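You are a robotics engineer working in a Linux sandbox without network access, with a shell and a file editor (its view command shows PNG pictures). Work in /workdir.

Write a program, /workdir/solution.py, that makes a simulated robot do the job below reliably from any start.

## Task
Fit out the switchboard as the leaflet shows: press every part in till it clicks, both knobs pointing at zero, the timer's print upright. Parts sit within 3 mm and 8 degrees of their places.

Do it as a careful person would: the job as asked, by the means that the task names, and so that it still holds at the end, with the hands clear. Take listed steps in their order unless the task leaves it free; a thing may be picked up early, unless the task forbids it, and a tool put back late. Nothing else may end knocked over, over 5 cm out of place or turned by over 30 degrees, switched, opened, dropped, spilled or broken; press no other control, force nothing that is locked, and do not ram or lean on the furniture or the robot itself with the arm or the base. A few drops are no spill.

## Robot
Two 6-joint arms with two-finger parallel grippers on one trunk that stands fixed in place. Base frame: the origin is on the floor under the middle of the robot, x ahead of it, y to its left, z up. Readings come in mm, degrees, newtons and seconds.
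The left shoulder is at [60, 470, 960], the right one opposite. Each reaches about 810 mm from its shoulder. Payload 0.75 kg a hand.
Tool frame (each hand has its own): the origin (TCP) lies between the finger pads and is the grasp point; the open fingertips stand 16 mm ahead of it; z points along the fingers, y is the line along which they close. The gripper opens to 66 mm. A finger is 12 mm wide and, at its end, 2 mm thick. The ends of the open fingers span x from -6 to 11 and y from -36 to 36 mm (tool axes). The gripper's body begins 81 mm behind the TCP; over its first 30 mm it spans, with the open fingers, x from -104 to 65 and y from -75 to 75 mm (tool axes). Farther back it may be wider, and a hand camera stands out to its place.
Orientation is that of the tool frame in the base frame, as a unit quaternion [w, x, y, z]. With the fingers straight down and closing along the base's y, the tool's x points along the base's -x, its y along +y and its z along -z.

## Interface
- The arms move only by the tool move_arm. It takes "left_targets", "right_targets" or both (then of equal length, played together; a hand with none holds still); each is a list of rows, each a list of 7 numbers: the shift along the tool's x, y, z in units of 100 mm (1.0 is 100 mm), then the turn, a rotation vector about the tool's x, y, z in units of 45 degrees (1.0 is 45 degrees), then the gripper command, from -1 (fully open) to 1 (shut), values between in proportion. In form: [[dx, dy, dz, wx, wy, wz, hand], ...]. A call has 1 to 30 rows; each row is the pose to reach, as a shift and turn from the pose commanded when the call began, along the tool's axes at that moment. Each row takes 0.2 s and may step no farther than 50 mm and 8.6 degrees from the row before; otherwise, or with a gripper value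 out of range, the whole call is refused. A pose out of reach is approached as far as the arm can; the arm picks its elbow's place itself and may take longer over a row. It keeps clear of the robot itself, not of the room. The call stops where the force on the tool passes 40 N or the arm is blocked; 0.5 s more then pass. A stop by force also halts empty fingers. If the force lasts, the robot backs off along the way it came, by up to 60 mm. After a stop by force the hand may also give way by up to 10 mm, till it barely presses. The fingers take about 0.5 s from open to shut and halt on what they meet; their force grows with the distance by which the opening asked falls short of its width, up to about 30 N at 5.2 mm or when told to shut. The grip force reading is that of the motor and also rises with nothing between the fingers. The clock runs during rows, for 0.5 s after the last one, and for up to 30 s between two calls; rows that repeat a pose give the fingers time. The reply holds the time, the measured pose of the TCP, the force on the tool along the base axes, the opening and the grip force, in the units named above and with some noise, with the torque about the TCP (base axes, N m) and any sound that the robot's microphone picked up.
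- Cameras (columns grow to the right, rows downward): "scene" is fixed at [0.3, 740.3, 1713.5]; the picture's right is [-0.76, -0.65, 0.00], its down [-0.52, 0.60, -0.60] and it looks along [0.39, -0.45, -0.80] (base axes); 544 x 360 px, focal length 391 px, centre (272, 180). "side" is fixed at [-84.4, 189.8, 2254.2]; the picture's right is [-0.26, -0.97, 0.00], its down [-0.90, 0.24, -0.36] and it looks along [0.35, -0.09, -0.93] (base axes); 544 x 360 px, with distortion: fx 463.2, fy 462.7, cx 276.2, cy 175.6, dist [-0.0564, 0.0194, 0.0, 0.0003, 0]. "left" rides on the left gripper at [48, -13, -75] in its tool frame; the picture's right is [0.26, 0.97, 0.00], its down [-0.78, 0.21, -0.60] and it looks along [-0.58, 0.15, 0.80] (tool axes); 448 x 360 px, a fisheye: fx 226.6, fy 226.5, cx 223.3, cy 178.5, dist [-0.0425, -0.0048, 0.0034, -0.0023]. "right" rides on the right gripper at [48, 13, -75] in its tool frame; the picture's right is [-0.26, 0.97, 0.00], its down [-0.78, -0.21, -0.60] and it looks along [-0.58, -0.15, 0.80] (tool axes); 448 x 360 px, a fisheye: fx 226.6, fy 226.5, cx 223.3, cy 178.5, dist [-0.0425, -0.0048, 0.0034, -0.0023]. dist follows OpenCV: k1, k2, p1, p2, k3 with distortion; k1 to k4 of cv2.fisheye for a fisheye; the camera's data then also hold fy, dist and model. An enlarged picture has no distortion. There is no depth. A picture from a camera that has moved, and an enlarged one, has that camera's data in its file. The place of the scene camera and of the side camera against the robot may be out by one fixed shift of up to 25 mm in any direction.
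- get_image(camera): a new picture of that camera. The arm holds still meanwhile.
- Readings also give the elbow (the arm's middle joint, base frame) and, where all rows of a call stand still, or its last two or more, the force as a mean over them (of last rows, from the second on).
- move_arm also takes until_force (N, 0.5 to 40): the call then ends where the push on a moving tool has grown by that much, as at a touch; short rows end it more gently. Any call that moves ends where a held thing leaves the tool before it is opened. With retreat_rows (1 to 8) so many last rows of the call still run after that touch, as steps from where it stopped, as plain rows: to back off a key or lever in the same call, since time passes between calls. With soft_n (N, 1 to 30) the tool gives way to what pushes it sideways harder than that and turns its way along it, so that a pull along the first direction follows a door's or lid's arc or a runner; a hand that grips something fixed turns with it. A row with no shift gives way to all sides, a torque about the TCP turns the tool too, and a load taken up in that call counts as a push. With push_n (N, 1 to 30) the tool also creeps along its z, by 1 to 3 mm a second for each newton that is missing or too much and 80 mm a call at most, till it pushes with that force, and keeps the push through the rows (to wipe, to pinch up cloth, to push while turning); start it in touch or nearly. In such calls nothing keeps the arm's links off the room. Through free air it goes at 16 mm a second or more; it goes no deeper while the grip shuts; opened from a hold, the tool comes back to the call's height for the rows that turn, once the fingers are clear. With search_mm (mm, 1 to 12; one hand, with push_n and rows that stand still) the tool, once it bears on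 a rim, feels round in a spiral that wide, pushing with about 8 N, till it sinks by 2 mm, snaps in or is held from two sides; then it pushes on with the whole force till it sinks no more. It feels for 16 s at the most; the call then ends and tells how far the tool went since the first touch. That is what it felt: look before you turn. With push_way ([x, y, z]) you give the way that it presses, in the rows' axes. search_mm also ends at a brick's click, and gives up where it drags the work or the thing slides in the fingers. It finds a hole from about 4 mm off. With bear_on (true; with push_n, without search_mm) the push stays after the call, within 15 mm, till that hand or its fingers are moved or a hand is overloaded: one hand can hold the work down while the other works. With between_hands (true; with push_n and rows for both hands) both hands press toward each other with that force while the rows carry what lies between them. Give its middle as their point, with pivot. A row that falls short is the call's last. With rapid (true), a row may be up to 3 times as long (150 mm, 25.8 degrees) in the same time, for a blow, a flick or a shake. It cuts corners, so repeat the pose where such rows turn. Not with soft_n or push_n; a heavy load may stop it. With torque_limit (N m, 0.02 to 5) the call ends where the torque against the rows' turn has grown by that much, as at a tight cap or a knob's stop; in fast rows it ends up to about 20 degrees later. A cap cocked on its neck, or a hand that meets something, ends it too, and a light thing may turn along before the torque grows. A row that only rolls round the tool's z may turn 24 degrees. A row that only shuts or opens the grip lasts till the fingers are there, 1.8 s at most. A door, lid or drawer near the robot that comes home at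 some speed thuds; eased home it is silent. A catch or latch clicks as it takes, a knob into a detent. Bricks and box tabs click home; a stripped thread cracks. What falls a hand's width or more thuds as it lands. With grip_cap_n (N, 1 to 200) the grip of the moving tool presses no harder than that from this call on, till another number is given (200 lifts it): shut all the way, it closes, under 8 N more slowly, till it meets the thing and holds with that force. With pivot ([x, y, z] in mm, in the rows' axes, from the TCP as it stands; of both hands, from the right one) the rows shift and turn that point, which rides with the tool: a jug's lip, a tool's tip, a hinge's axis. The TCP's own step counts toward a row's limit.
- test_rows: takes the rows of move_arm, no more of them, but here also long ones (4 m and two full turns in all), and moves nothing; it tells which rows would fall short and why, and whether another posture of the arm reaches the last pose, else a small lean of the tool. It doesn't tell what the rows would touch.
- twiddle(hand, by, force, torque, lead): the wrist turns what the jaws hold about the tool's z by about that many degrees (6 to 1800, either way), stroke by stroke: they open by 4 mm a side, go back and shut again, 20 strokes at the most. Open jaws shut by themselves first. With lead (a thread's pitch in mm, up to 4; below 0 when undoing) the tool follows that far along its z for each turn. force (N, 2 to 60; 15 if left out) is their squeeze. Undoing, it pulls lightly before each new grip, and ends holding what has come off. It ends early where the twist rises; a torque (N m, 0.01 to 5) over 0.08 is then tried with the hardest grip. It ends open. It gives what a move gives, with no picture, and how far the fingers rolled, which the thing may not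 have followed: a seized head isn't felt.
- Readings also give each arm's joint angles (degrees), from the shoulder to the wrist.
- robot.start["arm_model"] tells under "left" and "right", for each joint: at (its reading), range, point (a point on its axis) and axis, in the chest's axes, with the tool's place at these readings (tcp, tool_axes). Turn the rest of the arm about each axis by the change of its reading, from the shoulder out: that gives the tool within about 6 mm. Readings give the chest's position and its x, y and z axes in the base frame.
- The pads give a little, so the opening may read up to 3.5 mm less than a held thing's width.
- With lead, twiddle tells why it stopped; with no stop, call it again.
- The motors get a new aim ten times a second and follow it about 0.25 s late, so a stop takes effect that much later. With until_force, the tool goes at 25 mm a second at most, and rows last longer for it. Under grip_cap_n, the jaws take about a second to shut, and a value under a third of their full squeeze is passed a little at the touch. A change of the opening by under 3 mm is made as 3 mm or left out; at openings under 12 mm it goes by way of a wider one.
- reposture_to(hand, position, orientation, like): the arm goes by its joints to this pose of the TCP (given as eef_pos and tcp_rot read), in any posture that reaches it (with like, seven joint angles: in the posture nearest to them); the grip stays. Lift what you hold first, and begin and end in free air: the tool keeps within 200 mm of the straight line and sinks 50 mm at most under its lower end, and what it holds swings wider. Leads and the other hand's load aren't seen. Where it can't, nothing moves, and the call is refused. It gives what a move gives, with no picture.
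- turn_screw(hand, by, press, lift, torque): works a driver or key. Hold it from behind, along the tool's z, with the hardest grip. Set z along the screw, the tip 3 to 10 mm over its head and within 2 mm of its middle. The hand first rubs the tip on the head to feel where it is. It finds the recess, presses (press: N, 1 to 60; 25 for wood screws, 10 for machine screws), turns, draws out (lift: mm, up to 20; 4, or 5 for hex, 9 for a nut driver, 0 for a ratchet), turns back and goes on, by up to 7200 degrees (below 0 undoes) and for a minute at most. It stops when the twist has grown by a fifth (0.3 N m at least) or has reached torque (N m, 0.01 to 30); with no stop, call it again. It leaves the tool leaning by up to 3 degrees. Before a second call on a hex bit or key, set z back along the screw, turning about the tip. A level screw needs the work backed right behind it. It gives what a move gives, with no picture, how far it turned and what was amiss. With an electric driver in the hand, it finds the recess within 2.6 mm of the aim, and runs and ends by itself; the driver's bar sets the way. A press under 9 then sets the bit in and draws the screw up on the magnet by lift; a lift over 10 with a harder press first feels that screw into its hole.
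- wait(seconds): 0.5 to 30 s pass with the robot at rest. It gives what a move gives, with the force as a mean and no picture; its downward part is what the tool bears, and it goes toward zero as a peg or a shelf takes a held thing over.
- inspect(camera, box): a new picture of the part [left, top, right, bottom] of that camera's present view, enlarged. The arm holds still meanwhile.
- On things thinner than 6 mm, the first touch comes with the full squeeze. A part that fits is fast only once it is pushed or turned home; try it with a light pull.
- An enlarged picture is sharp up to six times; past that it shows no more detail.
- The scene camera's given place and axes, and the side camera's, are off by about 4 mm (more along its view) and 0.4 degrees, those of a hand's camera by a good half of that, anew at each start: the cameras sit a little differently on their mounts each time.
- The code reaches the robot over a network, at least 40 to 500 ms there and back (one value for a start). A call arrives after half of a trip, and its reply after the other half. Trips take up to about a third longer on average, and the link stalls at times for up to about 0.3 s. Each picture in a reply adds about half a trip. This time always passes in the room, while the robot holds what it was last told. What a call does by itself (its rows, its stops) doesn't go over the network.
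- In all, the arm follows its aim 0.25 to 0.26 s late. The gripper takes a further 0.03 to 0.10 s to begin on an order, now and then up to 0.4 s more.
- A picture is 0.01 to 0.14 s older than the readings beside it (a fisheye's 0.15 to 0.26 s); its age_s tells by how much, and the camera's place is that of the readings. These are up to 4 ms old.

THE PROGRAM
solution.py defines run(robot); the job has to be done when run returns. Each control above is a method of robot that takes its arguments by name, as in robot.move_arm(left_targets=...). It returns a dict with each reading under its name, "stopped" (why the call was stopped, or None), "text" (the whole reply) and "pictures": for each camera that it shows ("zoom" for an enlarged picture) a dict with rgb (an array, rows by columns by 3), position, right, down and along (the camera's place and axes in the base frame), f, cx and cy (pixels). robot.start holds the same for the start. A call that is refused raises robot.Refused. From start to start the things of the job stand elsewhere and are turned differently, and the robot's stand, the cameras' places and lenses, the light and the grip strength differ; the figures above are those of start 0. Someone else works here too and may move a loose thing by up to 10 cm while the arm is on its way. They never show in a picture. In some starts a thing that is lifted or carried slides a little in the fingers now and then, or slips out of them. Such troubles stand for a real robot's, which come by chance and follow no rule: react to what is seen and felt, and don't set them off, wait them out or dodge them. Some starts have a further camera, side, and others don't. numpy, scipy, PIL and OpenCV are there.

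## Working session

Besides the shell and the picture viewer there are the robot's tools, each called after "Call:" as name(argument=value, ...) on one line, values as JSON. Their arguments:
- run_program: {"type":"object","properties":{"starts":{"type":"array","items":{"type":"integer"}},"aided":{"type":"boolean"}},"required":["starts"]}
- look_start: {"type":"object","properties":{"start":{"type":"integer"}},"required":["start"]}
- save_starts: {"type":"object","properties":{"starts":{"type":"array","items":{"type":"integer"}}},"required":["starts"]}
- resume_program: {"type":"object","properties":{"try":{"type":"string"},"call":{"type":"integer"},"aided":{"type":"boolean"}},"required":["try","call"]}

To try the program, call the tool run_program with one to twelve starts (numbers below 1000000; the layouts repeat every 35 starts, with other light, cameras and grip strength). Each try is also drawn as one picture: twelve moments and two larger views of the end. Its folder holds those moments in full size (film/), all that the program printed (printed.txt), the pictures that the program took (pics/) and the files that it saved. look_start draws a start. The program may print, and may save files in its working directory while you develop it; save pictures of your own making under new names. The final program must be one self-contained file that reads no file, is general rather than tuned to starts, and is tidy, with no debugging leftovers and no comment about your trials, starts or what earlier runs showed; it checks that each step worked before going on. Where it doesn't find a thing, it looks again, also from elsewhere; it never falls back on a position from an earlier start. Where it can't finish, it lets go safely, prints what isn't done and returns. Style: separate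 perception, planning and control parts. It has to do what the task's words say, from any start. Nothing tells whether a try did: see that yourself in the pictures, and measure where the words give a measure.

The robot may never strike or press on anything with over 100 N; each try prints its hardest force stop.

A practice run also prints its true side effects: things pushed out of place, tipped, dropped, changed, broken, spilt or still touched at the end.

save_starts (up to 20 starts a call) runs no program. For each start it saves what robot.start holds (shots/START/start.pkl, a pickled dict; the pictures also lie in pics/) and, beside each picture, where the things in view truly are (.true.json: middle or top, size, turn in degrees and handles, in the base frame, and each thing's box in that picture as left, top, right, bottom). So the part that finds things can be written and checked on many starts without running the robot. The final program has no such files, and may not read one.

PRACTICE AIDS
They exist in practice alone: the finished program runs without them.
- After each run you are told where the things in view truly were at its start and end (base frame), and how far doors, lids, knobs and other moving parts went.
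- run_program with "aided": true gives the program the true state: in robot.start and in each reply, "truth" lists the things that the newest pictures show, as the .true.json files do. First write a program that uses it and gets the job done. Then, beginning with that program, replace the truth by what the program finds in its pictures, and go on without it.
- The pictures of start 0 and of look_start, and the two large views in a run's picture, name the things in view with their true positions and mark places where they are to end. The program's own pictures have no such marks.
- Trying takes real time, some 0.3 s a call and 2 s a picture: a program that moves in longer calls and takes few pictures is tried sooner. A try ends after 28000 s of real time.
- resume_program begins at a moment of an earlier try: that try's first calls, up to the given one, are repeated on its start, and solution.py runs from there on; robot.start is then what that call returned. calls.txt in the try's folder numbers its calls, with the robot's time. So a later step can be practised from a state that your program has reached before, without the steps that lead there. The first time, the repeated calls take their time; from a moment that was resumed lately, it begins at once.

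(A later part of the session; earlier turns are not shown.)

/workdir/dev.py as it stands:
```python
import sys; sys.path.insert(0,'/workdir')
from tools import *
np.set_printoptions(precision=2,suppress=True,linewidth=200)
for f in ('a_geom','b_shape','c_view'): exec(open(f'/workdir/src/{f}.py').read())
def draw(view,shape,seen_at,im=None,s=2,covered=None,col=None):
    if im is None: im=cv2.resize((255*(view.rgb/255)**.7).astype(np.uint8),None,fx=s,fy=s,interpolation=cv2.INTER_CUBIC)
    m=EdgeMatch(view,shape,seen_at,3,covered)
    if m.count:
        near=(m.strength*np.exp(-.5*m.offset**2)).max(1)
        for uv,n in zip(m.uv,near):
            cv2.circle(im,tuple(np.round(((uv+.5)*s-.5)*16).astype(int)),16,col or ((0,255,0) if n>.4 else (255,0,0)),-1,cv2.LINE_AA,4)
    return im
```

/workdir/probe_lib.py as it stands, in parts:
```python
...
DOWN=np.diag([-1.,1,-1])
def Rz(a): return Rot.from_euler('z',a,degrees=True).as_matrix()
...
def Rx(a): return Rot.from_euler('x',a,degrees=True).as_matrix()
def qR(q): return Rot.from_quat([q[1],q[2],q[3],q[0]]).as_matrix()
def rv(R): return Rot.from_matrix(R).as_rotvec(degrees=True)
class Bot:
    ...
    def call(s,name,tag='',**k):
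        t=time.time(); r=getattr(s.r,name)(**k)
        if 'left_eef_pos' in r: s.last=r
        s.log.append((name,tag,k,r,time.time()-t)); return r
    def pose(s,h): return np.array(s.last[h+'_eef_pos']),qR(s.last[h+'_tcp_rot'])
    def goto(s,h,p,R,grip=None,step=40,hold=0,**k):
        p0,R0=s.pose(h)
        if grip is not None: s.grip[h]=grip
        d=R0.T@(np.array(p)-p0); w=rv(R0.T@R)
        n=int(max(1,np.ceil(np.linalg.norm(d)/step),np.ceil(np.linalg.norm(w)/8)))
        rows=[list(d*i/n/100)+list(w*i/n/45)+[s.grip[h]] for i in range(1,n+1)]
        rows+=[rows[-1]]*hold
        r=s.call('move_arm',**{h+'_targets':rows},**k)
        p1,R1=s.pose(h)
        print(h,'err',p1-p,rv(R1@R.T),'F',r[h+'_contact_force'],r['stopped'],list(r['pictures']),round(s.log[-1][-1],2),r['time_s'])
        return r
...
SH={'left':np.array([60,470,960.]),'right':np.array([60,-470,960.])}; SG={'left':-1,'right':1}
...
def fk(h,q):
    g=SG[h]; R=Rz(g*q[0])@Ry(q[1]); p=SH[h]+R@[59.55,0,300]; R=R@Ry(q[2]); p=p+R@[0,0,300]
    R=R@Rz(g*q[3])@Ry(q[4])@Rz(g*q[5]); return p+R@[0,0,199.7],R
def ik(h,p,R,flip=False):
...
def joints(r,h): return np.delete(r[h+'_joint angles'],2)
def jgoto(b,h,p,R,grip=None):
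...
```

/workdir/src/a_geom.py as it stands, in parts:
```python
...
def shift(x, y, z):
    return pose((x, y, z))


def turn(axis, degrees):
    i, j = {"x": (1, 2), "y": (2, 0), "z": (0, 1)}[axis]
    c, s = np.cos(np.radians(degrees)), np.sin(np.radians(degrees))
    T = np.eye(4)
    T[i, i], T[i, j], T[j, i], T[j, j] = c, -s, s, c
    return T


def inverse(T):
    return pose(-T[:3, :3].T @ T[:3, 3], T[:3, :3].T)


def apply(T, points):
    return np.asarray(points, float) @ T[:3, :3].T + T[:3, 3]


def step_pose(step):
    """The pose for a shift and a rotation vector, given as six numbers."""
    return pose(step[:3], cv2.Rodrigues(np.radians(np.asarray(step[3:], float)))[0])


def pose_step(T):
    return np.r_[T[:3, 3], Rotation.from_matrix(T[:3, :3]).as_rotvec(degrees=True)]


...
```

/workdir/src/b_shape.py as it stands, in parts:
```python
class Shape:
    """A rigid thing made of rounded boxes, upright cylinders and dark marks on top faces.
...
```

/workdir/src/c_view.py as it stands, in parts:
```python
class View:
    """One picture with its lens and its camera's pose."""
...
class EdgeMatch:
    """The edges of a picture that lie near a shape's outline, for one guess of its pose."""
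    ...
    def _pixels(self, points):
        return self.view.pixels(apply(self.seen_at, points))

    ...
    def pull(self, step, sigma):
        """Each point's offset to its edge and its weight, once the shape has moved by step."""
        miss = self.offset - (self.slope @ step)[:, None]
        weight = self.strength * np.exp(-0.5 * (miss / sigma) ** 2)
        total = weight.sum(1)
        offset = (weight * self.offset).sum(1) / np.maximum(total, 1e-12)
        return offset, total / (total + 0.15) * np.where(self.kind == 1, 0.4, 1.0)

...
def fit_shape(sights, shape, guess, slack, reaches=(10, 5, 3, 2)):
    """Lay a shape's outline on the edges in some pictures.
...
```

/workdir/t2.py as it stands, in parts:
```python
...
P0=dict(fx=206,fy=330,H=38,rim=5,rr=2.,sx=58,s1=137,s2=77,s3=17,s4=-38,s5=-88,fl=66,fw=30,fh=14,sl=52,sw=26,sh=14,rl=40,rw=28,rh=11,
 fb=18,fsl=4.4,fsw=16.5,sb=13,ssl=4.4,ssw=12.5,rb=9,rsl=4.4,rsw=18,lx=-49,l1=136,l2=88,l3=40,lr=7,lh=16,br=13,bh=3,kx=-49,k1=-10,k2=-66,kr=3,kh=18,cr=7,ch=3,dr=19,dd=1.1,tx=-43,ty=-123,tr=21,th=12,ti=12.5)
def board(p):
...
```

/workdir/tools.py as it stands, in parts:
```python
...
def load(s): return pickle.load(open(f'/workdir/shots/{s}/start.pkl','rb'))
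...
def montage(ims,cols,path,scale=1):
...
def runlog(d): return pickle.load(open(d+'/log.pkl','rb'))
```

View /workdir/v/a.png

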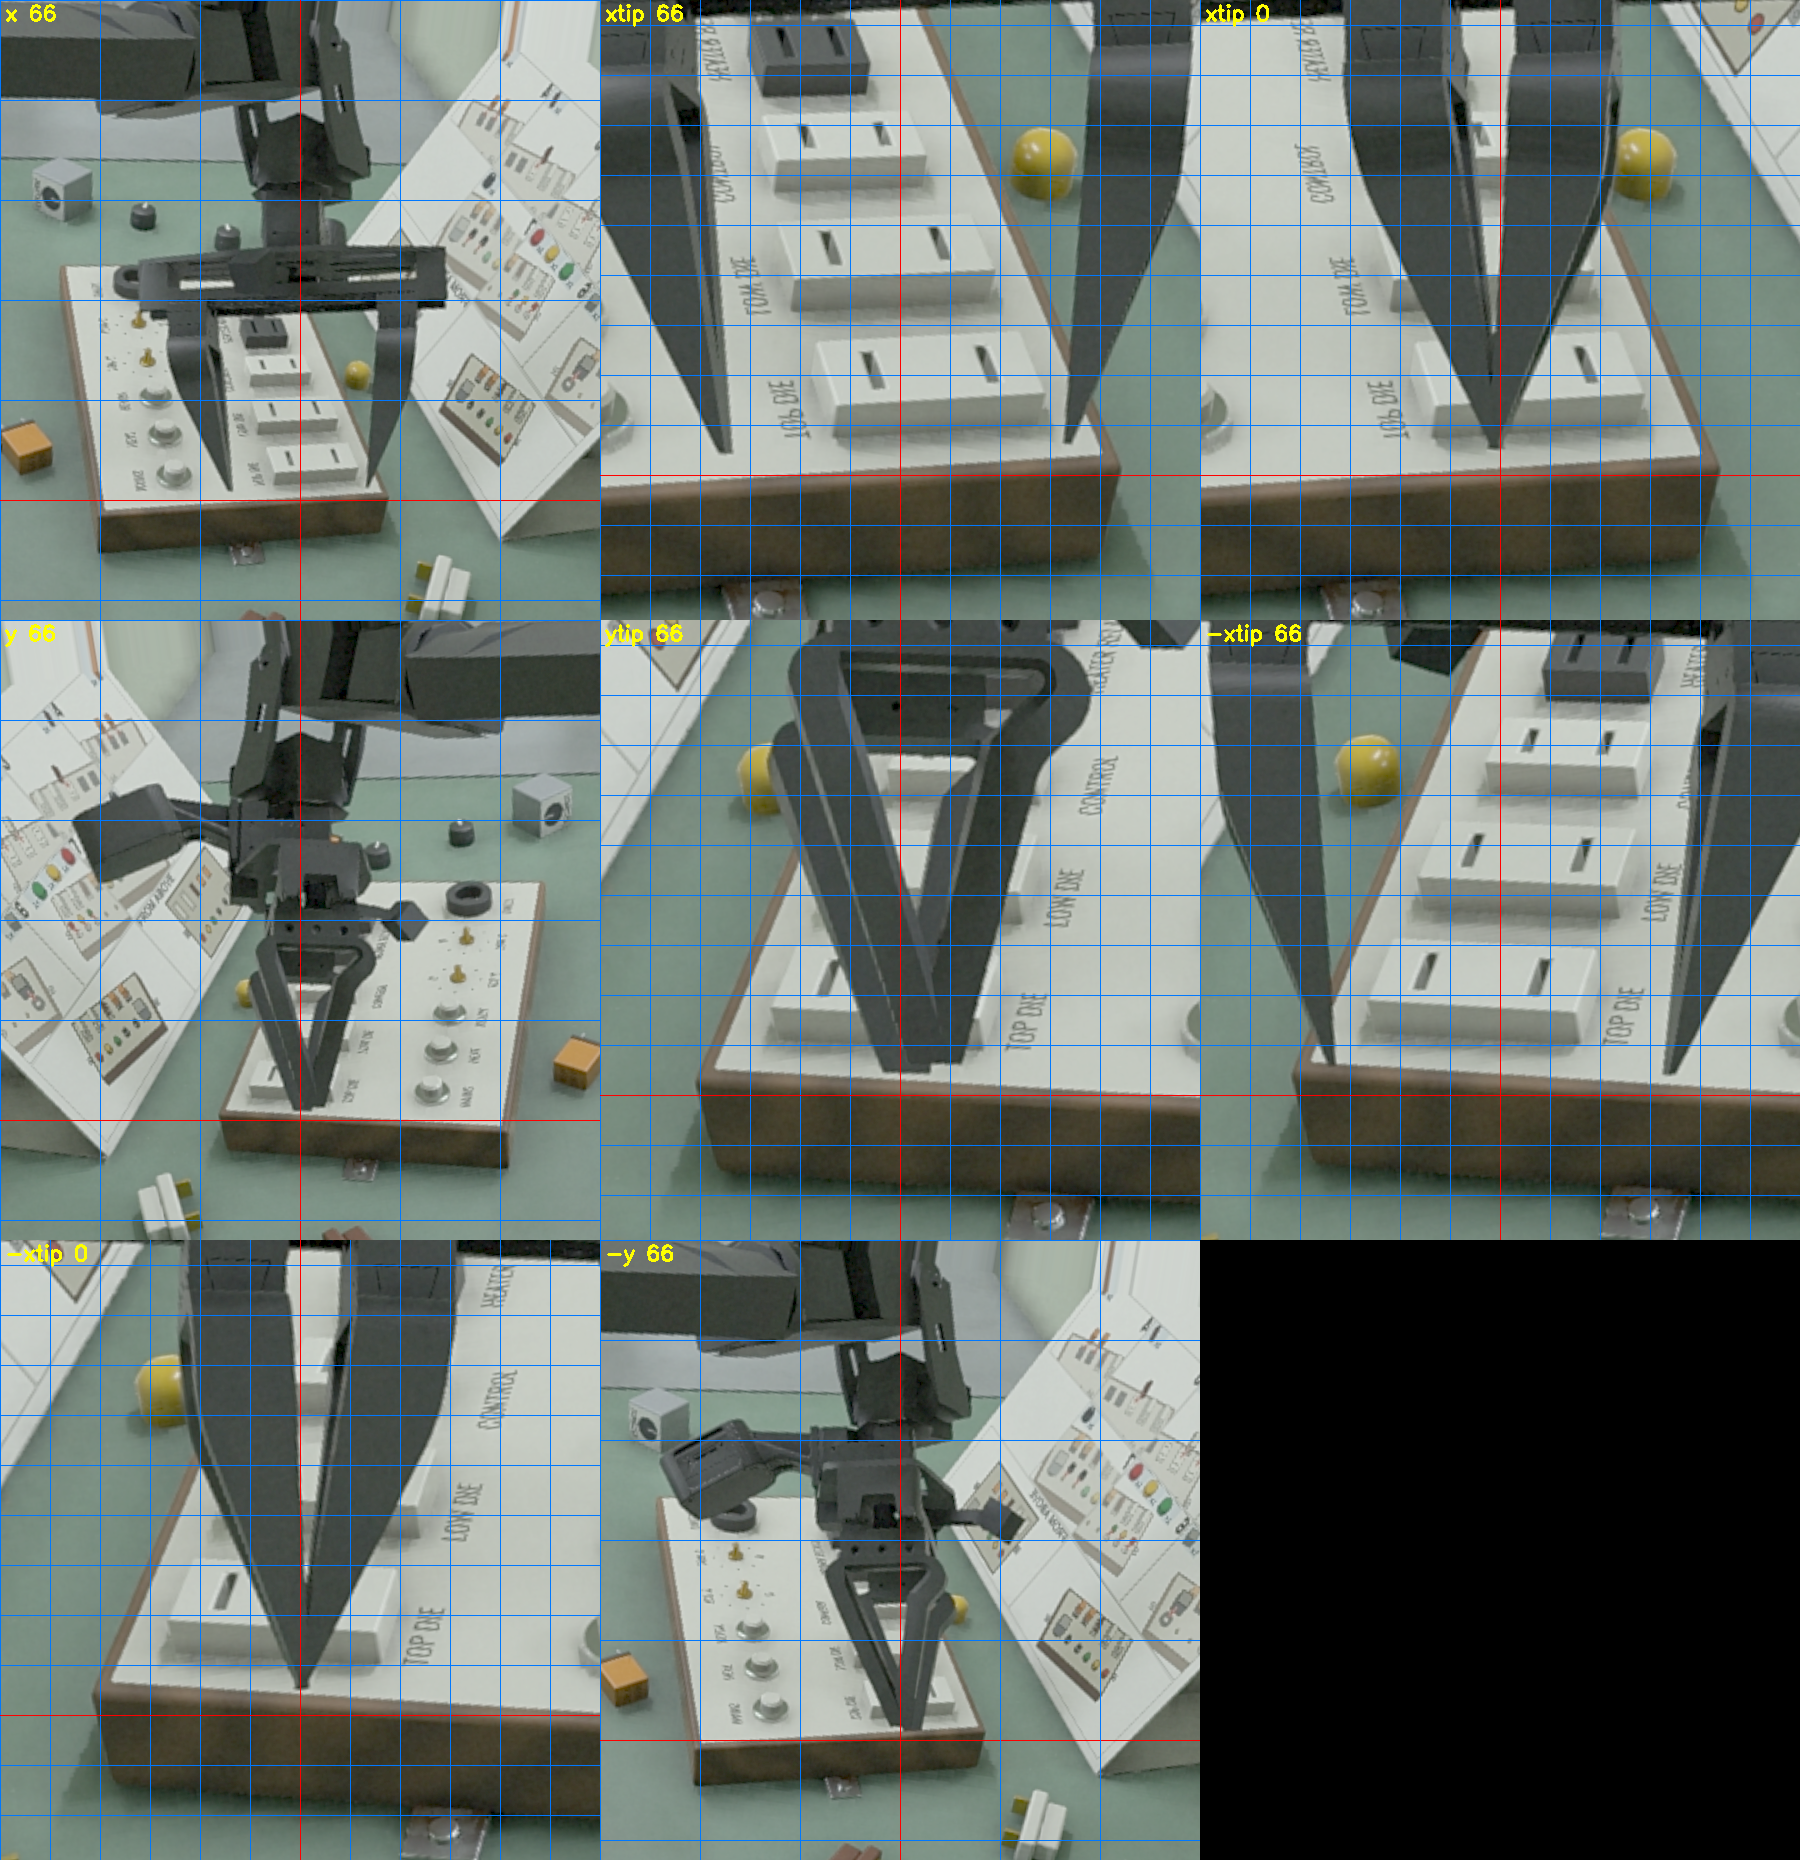

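```bash
cd /workdir; cat >> dev.py <<'E'
from probe_lib import qR
from scipy.spatial import ConvexHull
def finger_cover(cam_in_tool,opening,grow=3):
    hulls=[]
    for s in(-1,1):
        V=[(x,s*(opening/2+y),z) for z,xs,ys in ((16,(-2.5,7.5),(0,1.5)),(-39,(-17.5,22.5),(3,25)),(-56,(-24,33),(4,27)),(-85,(-24,33),(4,27))) for x in xs for y in ys]
        hulls.append(ConvexHull(V).equations)
    eye=cam_in_tool[:3,3]
    def cov(P):
        ray=apply(cam_in_tool,P)-eye; out=(apply(cam_in_tool,P)[:,2]<-70)
        for E in hulls:
            d=ray@E[:,:3].T; t=-(E[:,:3]@eye+E[:,3]-grow)/np.where(abs(d)<1e-9,1e-9,d)
            near=np.where(d<0,t,-1).max(1); far=np.where(d>0,t,9).min(1)
            out|=(near<far)&(near<1)&(far>0)
        return out
    return cov
def tool(r,h): return pose(r[h+'_eef_pos'],qR(r[h+'_tcp_rot']))
class Frozen(Shape):
    counts=None; k=0
    def _n(s,n):
        if Frozen.counts is None: return n
        if Frozen.k>=len(Frozen.counts): Frozen.counts.append(n)
        Frozen.k+=1; return Frozen.counts[Frozen.k-1]
    def _along(s,half):
        n=s._n(len(Shape._along(s,half))); return ((np.arange(n)+.5)/n*2-1)[:,None]*half
    def _round(s,r):
        n=s._n(len(Shape._round(s,r))); a=(np.arange(n)+.5)/n*2*np.pi; return np.c_[np.cos(a),np.sin(a),0*a]
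    def outline(s,eye):
        Frozen.k=s.k0; return Shape.outline(s,eye)
    def __init__(s,*a,**k):
        Frozen.k=0; Shape.__init__(s,*a,**k); s.k0=Frozen.k
def bundle(make,P,free,groups,reach=3,iters=4,slack=(20,20,20,5,5,5),psig=3.):
    """groups: list of dict(T=pose, sights=[(view,cam,covered)])"""
    P=dict(P)
    for it in range(iters):
        Frozen.counts=[]; S=make(P); S.outline(np.array([0,0,500.]))
        Sd=[make({**P,k:P[k]+.02}) for k in free]
        n=len(free); H=np.eye(n)/psig**2; g=np.zeros(n); back=[]; sup=[]
        for G in groups:
            G['T'],s,_=fit_shape(G['sights'],S,G['T'],G.get('slack',slack),reaches=(reach,2)); G['s']=s
            if s<G.get('min',.4): continue
            sup.append(s)
            A=np.zeros((6+n,6+n)); A[:6,:6]=np.diag(1/np.array(G.get('slack',slack),float)**2); b=np.zeros(6+n)
            for v,cam,cov in G['sights']:
                m=EdgeMatch(v,S,inverse(cam)@G['T'],reach+1,cov)
                if not m.count: continue
                eye=inverse(m.seen_at)[:3,3]
                J=np.c_[m.slope,np.stack([((m._pixels(s_.outline(eye)[0][m.index])-m.uv)*m.normal).sum(1)/.02 for s_ in Sd],1)]
                J=np.where(abs(J)>60,0,J)
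                o,w=m.pull(np.zeros(6),reach/2.5)
                A+=(J.T*w)@J; b+=(J.T*w)@o
            K=A[6:,:6]@np.linalg.inv(A[:6,:6]); H+=A[6:,6:]-K@A[:6,6:]; g+=b[6:]-K@b[:6]
        d=np.linalg.solve(H,g)
        for k,x in zip(free,d): P[k]=P[k]+1.3*float(x)
        print(it,len(sup),'/',len(groups),'support %.3f'%np.mean(sup),'max step %.2f'%abs(d).max(),flush=True)
    Frozen.counts=None
    return P,dict(zip(free,np.sqrt(np.diag(np.linalg.inv(H)))))
def fmt(P): return ' '.join(f'{k}={v:.2f}' for k,v in P.items())
E
cat > t4.py <<'E'
from dev import *
import t2; t2.Shape=Frozen
from t2 import board,P0
P=dict(P0); P.update(fx=210,fy=330)
S=board(P); groups=[]; rng=np.random.default_rng(0)
for d,c in (('runs/007_start3',[455,-55,778]),('runs/007_start8',[452,-60,778])):
    st,L=runlog(d); prev={}
    for i,(n,tag,kw,r,t) in enumerate(L):
        if 'left_eef_pos' in r: last=r
        if tag=='hand' and n=='get_image':
            h=kw['camera']; v=View(r['pictures'][h]); z=View(L[i+1][3]['pictures']['zoom']); tl=tool(last,h)
            cov=finger_cover(inverse(tl)@v.pose,66)
            best=None; T0=shift(*c)
            for k in range(30):
                g=prev[h] if (k==0 and h in prev) else v.pose@step_pose(rng.normal(size=6)*[4,4,4,2,2,2])@inverse(v.pose)@prev.get(h,T0)
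                T,s,_=fit_shape([(v,v.pose,cov)],S,g,[20,20,20,5,5,5],reaches=(16,10,6,3,2))
                if best is None or s>best[1]: best=T,s
                if s>.55: break
            if best[1]>.5: prev[h]=best[0]
            print(h,k,pose_step(best[0]),round(best[1],2))
            groups.append(dict(T=best[0],sights=[(v,v.pose,cov),(z,v.pose,cov)],h=h,d=d,i=i,tl=tl,q=np.delete(last[h+'_joint angles'],2)))
pickle.dump([{k:v for k,v in G.items() if k!='sights'} for G in groups],open('g1.pkl','wb'))
free=[k for k in P if k not in ('s1',)]
P,sd=bundle(board,P,[k for k in P if k not in('fy',)],groups,reach=4,iters=5); print(fmt(P))
P,sd=bundle(board,P,[k for k in P if k not in('fy',)],groups,reach=2.5,iters=3); print(fmt(P))
pickle.dump((P,[{k:v for k,v in G.items() if k!='sights'} for G in groups]),open('g1.pkl','wb'))
S=board(P)
montage([draw(G['sights'][j][0],S,inverse(G['sights'][0][1])@G['T'],covered=G['sights'][0][2]) for G,j in ((groups[1],1),(groups[3],0),(groups[26],1),(groups[70],1))],2,'v/a.png')
E
time python3 t4.py > t4.out; awk 'NR%6==0 && NR<89' t4.out; tail -10 t4.out
```

```text
left 5 [466.24 -51.62 790.85  -4.34   1.03   3.89] 0.55
left 0 [449.09 -55.23 783.34  -3.85   2.91   2.29] 0.6
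left 0 [458.53 -52.34 787.98  -3.78   1.9    3.45] 0.61
right 3 [460.12 -54.68 784.59   3.53  -1.33   1.04] 0.7
right 0 [468.11 -52.1  786.17   2.76  -0.49  -0.16] 0.67
right 0 [459.45 -48.08 785.63   4.42   0.81   0.71] 0.71
right 0 [452.58 -51.03 790.75   4.74  -0.11   0.77] 0.64
left 0 [459.37 -56.28 782.45  -1.83  -2.6   -2.01] 0.63
left 0 [444.1  -53.85 781.38   0.47   0.75  -2.67] 0.62
left 0 [451.63 -58.88 782.3   -0.76  -1.5   -2.85] 0.65
left 0 [458.22 -60.9  784.97  -2.11  -2.03  -2.54] 0.56
right 0 [454.38 -39.37 787.89   5.26  -1.43  -3.07] 0.64
right 8 [468.56 -53.06 791.65   2.68  -0.41  -5.1 ] 0.68
right 29 [462.04 -56.19 788.78   2.26  -0.35  -5.15] 0.51
0 87 / 88 support 0.597 max step 3.20
1 87 / 88 support 0.735 max step 2.54
2 87 / 88 support 0.757 max step 1.20
3 87 / 88 support 0.768 max step 0.90
4 87 / 88 support 0.773 max step 1.19
fx=209.19 fy=330.00 H=31.70 rim=6.10 rr=4.17 sx=55.08 s1=135.50 s2=75.21 s3=14.89 s4=-40.44 s5=-90.69 fl=65.98 fw=29.80 fh=13.69 sl=51.53 sw=25.71 sh=13.51 rl=37.39 rw=27.66 rh=13.59 fb=18.10 fsl=3.87 fsw=17.21 sb=13.06 ssl=3.80 ssw=13.26 rb=9.02 rsl=3.31 rsw=18.17 lx=-50.45 l1=135.43 l2=86.99 l3=38.77 lr=7.90 lh=12.73 br=12.67 bh=3.83 kx=-50.22 k1=-12.20 k2=-68.51 kr=2.45 kh=13.18 cr=6.70 ch=2.26 dr=19.15 dd=0.96 tx=-45.14 ty=-125.79 tr=20.81 th=13.71 ti=12.79
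0 87 / 88 support 0.779 max step 0.41
1 87 / 88 support 0.784 max step 0.86
2 87 / 88 support 0.787 max step 1.03
fx=209.29 fy=330.00 H=34.58 rim=6.03 rr=3.24 sx=55.15 s1=135.55 s2=75.28 s3=14.91 s4=-40.42 s5=-90.70 fl=65.79 fw=29.79 fh=13.53 sl=51.52 sw=25.76 sh=13.40 rl=37.47 rw=27.67 rh=13.50 fb=18.09 fsl=3.88 fsw=17.24 sb=13.06 ssl=3.81 ssw=13.29 rb=9.01 rsl=3.31 rsw=18.09 lx=-50.35 l1=135.62 l2=87.33 l3=39.14 lr=8.13 lh=12.16 br=12.64 bh=4.82 kx=-50.23 k1=-12.15 k2=-68.50 kr=2.66 kh=12.78 cr=6.70 ch=2.47 dr=19.17 dd=0.96 tx=-45.18 ty=-125.80 tr=20.79 th=13.80 ti=12.75
real	3m4.625s
user	5m5.326s
sys	0m0.885s
```

View /workdir/v/a.png

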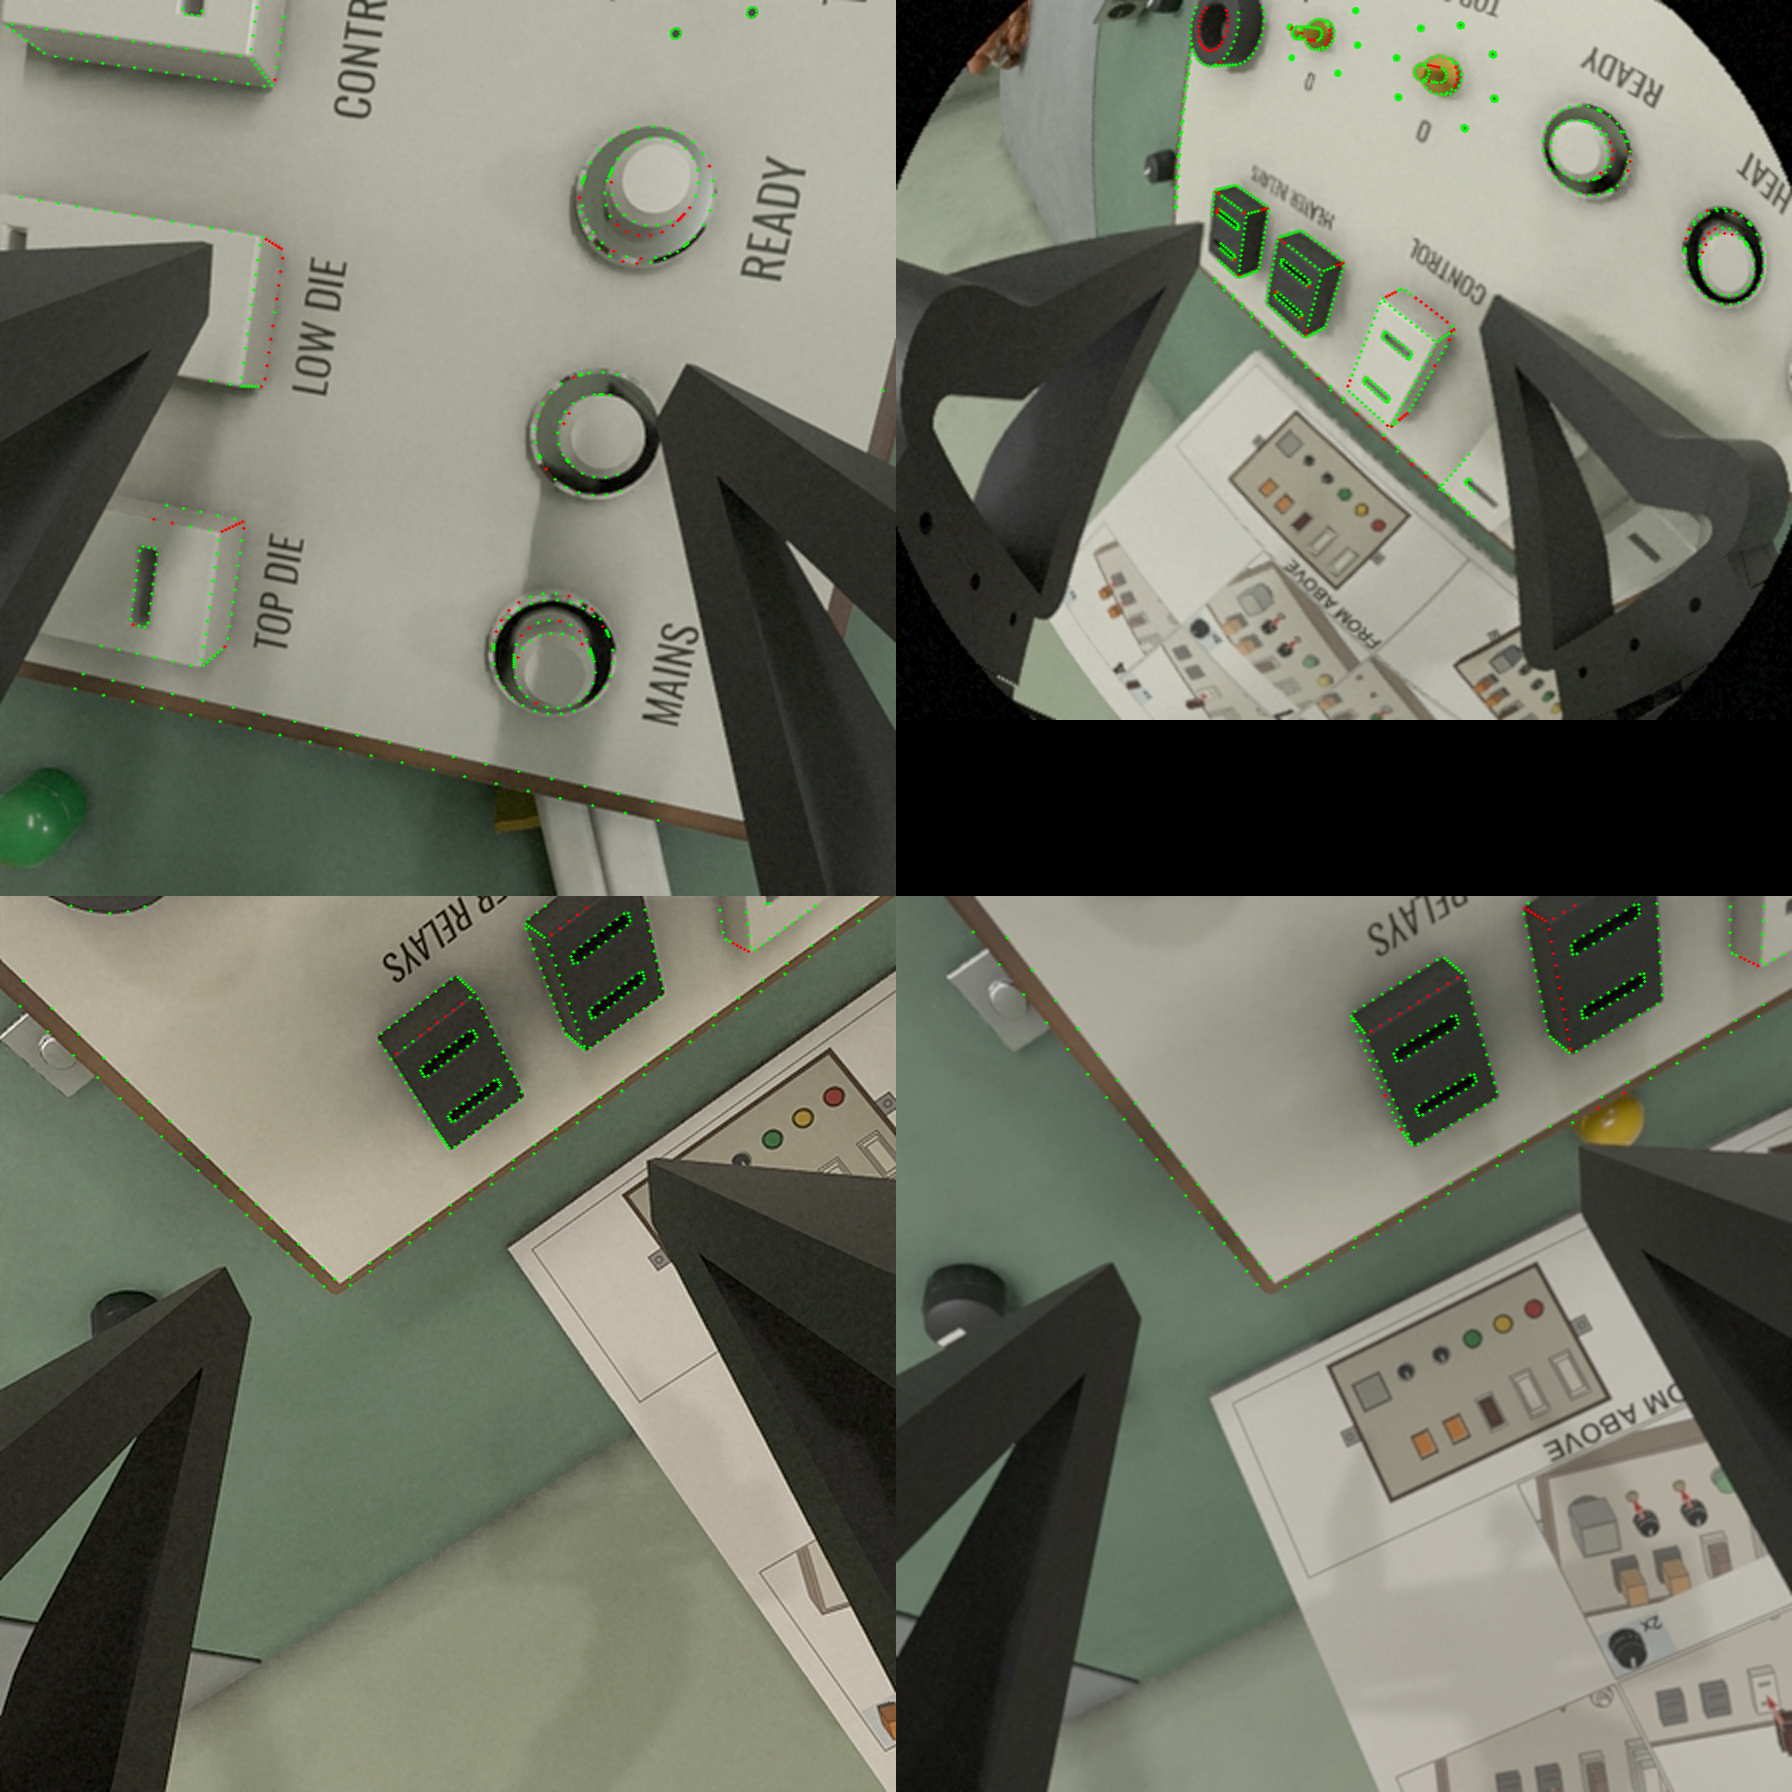

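```bash
cd /workdir; cat > t5.py <<'E'
from dev import *
from probe_lib import fk,ik,SH,SG
from scipy.optimize import least_squares
P,groups=pickle.load(open('g1.pkl','rb'))
def chain(h,q):
    g=SG[h]; T=pose(SH[h]); F=[]
    for ax,s,off in (('z',g,(0,0,0)),('y',1,(0,0,0)),('y',1,(59.55,0,300)),('z',g,(0,0,200)),('y',1,(0,0,100)),('z',g,(0,0,0))):
        T=T@shift(*off); F.append((T[:3,3],s*T[:3,'xyz'.index(ax)])); T=T@turn(ax,s*q[len(F)-1])
    return T@shift(0,0,199.7),F
def grav(h,q):
    T,F=chain(h,q); M=[(1,(F[1][0]+F[2][0])/2,.8),(2,(F[2][0]+F[3][0])/2,.3),(3,F[3][0],.4),(4,F[4][0]+.3*(T[:3,3]-F[4][0]),.3),(5,apply(T,[-15,0,-110]),.55)]
    return np.array([sum(np.cross(c-F[j][0],[0,0,-9.81*m/1000])@F[j][1] for k,c,m in M if k>=j) for j in range(6)])
logs={d:runlog(d)[1] for d in set(G['d'] for G in groups)}
for d in logs:
  for h in ('left','right'):
    Gs=[G for G in groups if G['d']==d and G['h']==h and G['s']>.6]
    D=[]; 
    for G in Gs:
        v=View(logs[d][G['i']][3]['pictures'][h]); obs=inverse(v.pose)@G['T']; obs[:3,3]/=1.005
        q=ik(h,G['tl'][:3,3],G['tl'][:3,:3]); 
        qs=[np.delete(l[3][h+'_joint angles'],2) for l in logs[d][:G['i']] if l[0]=='move_arm']
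        dq=np.sign(qs[-1]-qs[-2])
        D.append((q,obs,inverse(G['tl'])@v.pose,grav(h,q),dq,qs[-1]))
    print(d,h,len(D),'ik vs read',np.std([x[0]-x[5] for x in D],0), 'grav',np.mean([x[3] for x in D],0))
    mount=D[0][2]
    def res(x,mode):
        B=shift(*x[:3])@turn('z',x[3]); out=[]
        for q,obs,m,tau,dq,_ in D:
            qt=q+x[4:10]+(x[16:22]*tau if 'g' in mode else 0)+(x[22:28]*np.tanh(tau/.05) if 's' in mode else 0)+(x[28:34]*dq if 'b' in mode else 0)
            cam=chain(h,qt)[0]@m@step_pose(x[10:16]); e=pose_step(B@inverse(obs)@inverse(m)@inverse(cam@inverse(m)))
            Tt=B@inverse(obs)@inverse(step_pose(x[10:16]))@inverse(m); Tp=chain(h,qt)[0]
            out.append(np.r_[Tt[:3,3]-Tp[:3,3],pose_step(pose((0,0,0),Tt[:3,:3]@Tp[:3,:3].T))[3:]*3])
        return np.r_[np.ravel(out),x[4:10]/3,x[10:13]/2,x[13:16]/.3,x[16:22]/1,x[22:34]/.5,(x[2]-780)/5]
    for mode in ('','g','gb','gsb'):
        x=least_squares(res,np.r_[455,-55,780,np.zeros(31)],args=(mode,)).x
        r=res(x,mode)[:6*len(D)].reshape(-1,6)
        print('  ',mode,'rms',r.std(0)/[1,1,1,3,3,3],'B',x[:4],'off',x[4:10],'cam',x[10:16]); 
        if mode=='gsb': print('       g',x[16:22],'s',x[22:28],'b',x[28:34])
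E
python3 t5.py
```

```text
runs/007_start8 left 22 ik vs read [0.05 0.17 0.38 0.23 0.27 0.28] grav [ 0.    7.9   3.57 -0.04  0.26  0.01]
    rms [0.28 0.23 0.39 0.08 0.13 0.07] B [456.86 -50.04 777.85   0.31] off [-0.    0.22  0.3  -1.95  0.18  4.55] cam [-1.8  -0.8  -0.82  0.07 -0.   -0.01]
   g rms [0.27 0.24 0.39 0.08 0.12 0.07] B [456.9  -50.03 777.73   0.32] off [ 0.    0.25  0.08 -1.96  0.13  4.56] cam [-1.8  -0.85 -0.69  0.08 -0.   -0.02]
   gb rms [0.26 0.22 0.37 0.08 0.12 0.07] B [457.02 -50.19 777.54   0.31] off [ 0.    0.25  0.12 -1.94  0.13  4.54] cam [-1.79 -0.8  -0.74  0.07 -0.   -0.02]
   gsb rms [0.25 0.21 0.37 0.08 0.12 0.07] B [456.98 -50.14 777.68   0.3 ] off [ 0.    0.21  0.14 -1.95  0.07  4.54] cam [-1.79 -0.8  -0.75  0.07 -0.01 -0.02]
       g [ 0.    0.01  0.03 -0.04  0.12  0.02] s [-0.    0.01  0.    0.02  0.1   0.03] b [-0.01  0.    0.02  0.    0.01 -0.  ]
runs/007_start8 right 22 ik vs read [0.08 0.12 0.23 0.32 0.19 0.31] grav [ 0.    7.23  3.44 -0.04  0.18  0.01]
    rms [0.32 0.25 0.36 0.11 0.14 0.05] B [447.6  -61.21 779.83  -0.66] off [ 0.    0.15  0.15 -2.39  3.4  -1.88] cam [-1.55  0.3   2.32  0.24 -0.17 -0.11]
   g rms [0.27 0.26 0.31 0.1  0.14 0.05] B [447.92 -60.91 778.94  -0.66] off [ 0.    0.42  0.16 -2.38  3.38 -1.87] cam [-1.55  0.07  2.63  0.22 -0.16 -0.1 ]
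   gb rms [0.27 0.26 0.29 0.1  0.13 0.05] B [447.72 -61.07 779.21  -0.66] off [-0.    0.23  0.26 -2.39  3.4  -1.88] cam [-1.53  0.09  2.6   0.22 -0.15 -0.1 ]
   gsb rms [0.27 0.26 0.29 0.1  0.13 0.05] B [447.74 -61.06 779.19  -0.65] off [-0.    0.23  0.25 -2.39  3.39 -1.89] cam [-1.53  0.09  2.61  0.22 -0.15 -0.1 ]
       g [-0.   -0.   -0.05  0.24  0.14  0.01] s [0.   0.01 0.01 0.01 0.01 0.04] b [ 0.01 -0.01  0.02 -0.    0.05  0.  ]
runs/007_start3 left 22 ik vs read [0.07 0.19 0.4  0.28 0.27 0.25] grav [ 0.    7.9   3.57 -0.04  0.26  0.01]
    rms [0.34 0.24 0.26 0.12 0.15 0.07] B [463.51 -41.35 779.24   1.23] off [ 0.    0.18 -0.03 -4.48  0.88  0.16] cam [-1.22  0.24  4.06  0.1   0.08  0.08]
   g rms [0.33 0.25 0.23 0.1  0.14 0.08] B [463.74 -41.65 778.62   1.23] off [-0.    0.43  0.08 -4.46  0.89  0.15] cam [-1.2   0.13  4.18  0.09  0.08  0.08]
   gb rms [0.32 0.24 0.19 0.1  0.14 0.08] B [463.79 -41.71 778.58   1.23] off [ 0.    0.37  0.2  -4.45  0.88  0.13] cam [-1.2   0.19  4.14  0.08  0.08  0.08]
   gsb rms [0.31 0.25 0.19 0.1  0.14 0.08] B [463.76 -41.68 778.62   1.23] off [-0.    0.35  0.2  -4.45  0.83  0.13] cam [-1.2   0.2   4.11  0.09  0.08  0.08]
       g [-0.   -0.   -0.1   0.3   0.01  0.02] s [-0.    0.01  0.01 -0.01  0.07 -0.01] b [-0.01  0.    0.02  0.    0.03 -0.03]
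runs/007_start3 right 21 ik vs read [0.09 0.12 0.21 0.27 0.22 0.28] grav [ 0.    7.21  3.45 -0.04  0.18  0.01]
    rms [0.25 0.33 0.28 0.1  0.14 0.07] B [469.91 -69.74 778.28  -1.63] off [ 0.    0.32 -0.01 -5.27 -1.03  4.89] cam [-0.45  0.03 -6.09  0.08  0.17  0.2 ]
   g rms [0.23 0.3  0.29 0.1  0.14 0.06] B [469.83 -69.82 778.34  -1.63] off [-0.    0.06  0.34 -5.27 -1.08  4.91] cam [-0.44 -0.12 -5.89  0.07  0.17  0.2 ]
   gb rms [0.21 0.29 0.29 0.1  0.13 0.06] B [469.52 -70.02 778.62  -1.61] off [-0.   -0.04  0.32 -5.27 -1.06  4.89] cam [-0.47 -0.12 -5.9   0.07  0.18  0.2 ]
   gsb rms [0.22 0.31 0.29 0.09 0.13 0.07] B [469.57 -69.98 778.45  -1.6 ] off [-0.   -0.01  0.32 -5.26 -1.14  4.86] cam [-0.49 -0.13 -5.81  0.06  0.18  0.2 ]
       g [-0.    0.03 -0.07  0.03  0.21  0.01] s [ 0.   -0.    0.01  0.05  0.12  0.03] b [ 0.02  0.01  0.02  0.02 -0.    0.01]
```

```bash
cd /workdir; cat probe_lib.py > solution.py; cat >> solution.py <<'E'
def run(robot):
    b=Bot(robot); rng=np.random.default_rng(1); D=[]
    try:
        jgoto(b,'right',[200,-750,1050],DOWN@Rz(60))
        h='left'; P=np.array([500,80,860.]); R=Rx(-42)@Rz(-90)@DOWN
        jgoto(b,h,P+[0,0,30],R)
        qq=Rot.from_matrix(R).as_quat(); r=b.call('reposture_to',hand=h,position=list(P),orientation=[qq[3],*qq[:3]])
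        q0=ik(h,P,R); qc=q0.copy()
        def rec(tag):
            r=b.last; D.append((tag,r['time_s'],qc.copy(),ik(h,*b.pose(h)),joints(r,h),b.pose(h)[0],fk(h,qc)[0],r[h+'_contact_force']))
        rec('rep')
        for k in range(3): b.call('wait',seconds=1); rec('wait')
        def go(qs):
            nonlocal qc
            p0,R0=fk(h,qc); rows=[]
            for q in qs:
                x,X=fk(h,q); rows.append(list(R0.T@(x-p0)/100)+list(rv(R0.T@X)/45)+[-1])
            b.call('move_arm',left_targets=rows); qc=np.array(qs[-1])
        for s in (1,-1,1):
            for k in range(8):
                go([qc+s*np.array([.15,.15,-.3,.3,.3,.3])]); rec('step%d'%s)
            for k in range(2): b.call('wait',seconds=2); rec('wait')
        for k in range(8):
            qt=q0+rng.normal(size=6)*[1,1,2,2,2,2]
            go([(qc+qt)/2,qt]); rec('jump'); b.call('wait',seconds=1); rec('wait')
    finally: pickle.dump(D,open('D.pkl','wb'))
E
```

```text
(no output)
```

Call:
run_program(starts=[8])

```text
start 8: the program ran to its end; ended at 74 s after 52 calls; force stops 0; side effects: none; picture: runs/009_start8/film.png
truly, at the start (base frame, mm): porcelain fuse middle [584.0, 191.0, 752.0], turned 30.0 degrees; porcelain fuse middle [361.0, 265.0, 752.0], turned 116.0 degrees; small fuse middle [445.0, 217.0, 750.0], turned -137.0 degrees; relay middle [300.0, -2.0, 751.0], turned 67.0 degrees; relay middle [584.0, -334.0, 751.0], turned 64.0 degrees; timer middle [367.0, -404.0, 762.0], turned -45.0 degrees; red lamp lens middle [660.0, 262.0, 750.0], turned -117.0 degrees; yellow lamp lens middle [599.0, -80.0, 750.0], turned 22.0 degrees; green lamp lens middle [488.0, 332.0, 750.0], turned -147.0 degrees; heat knob middle [524.0, -321.0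, 750.0], turned 179.0 degrees; heat knob middle [443.0, -367.0, 750.0], turned -161.0 degrees
truly, at the end (base frame, mm): porcelain fuse middle [584.0, 191.0, 752.0], turned 30.0 degrees; porcelain fuse middle [361.0, 265.0, 752.0], turned 116.0 degrees; small fuse middle [445.0, 217.0, 750.0], turned -137.0 degrees; relay middle [300.0, -2.0, 751.0], turned 67.0 degrees; relay middle [584.0, -334.0, 751.0], turned 64.0 degrees; timer middle [367.0, -404.0, 762.0], turned -45.0 degrees; red lamp lens middle [660.0, 262.0, 750.0], turned -117.0 degrees; yellow lamp lens middle [599.0, -80.0, 750.0], turned 22.0 degrees; green lamp lens middle [488.0, 332.0, 750.0], turned -147.0 degrees; heat knob middle [524.0, -321.0, 750.0], turned 179.0 degrees; heat knob middle [443.0, -367.0, 750.0], turned -161.0 degrees; switchboard leaflet middle [740.0, -82.0, 873.0], turned -93.0 degrees
```

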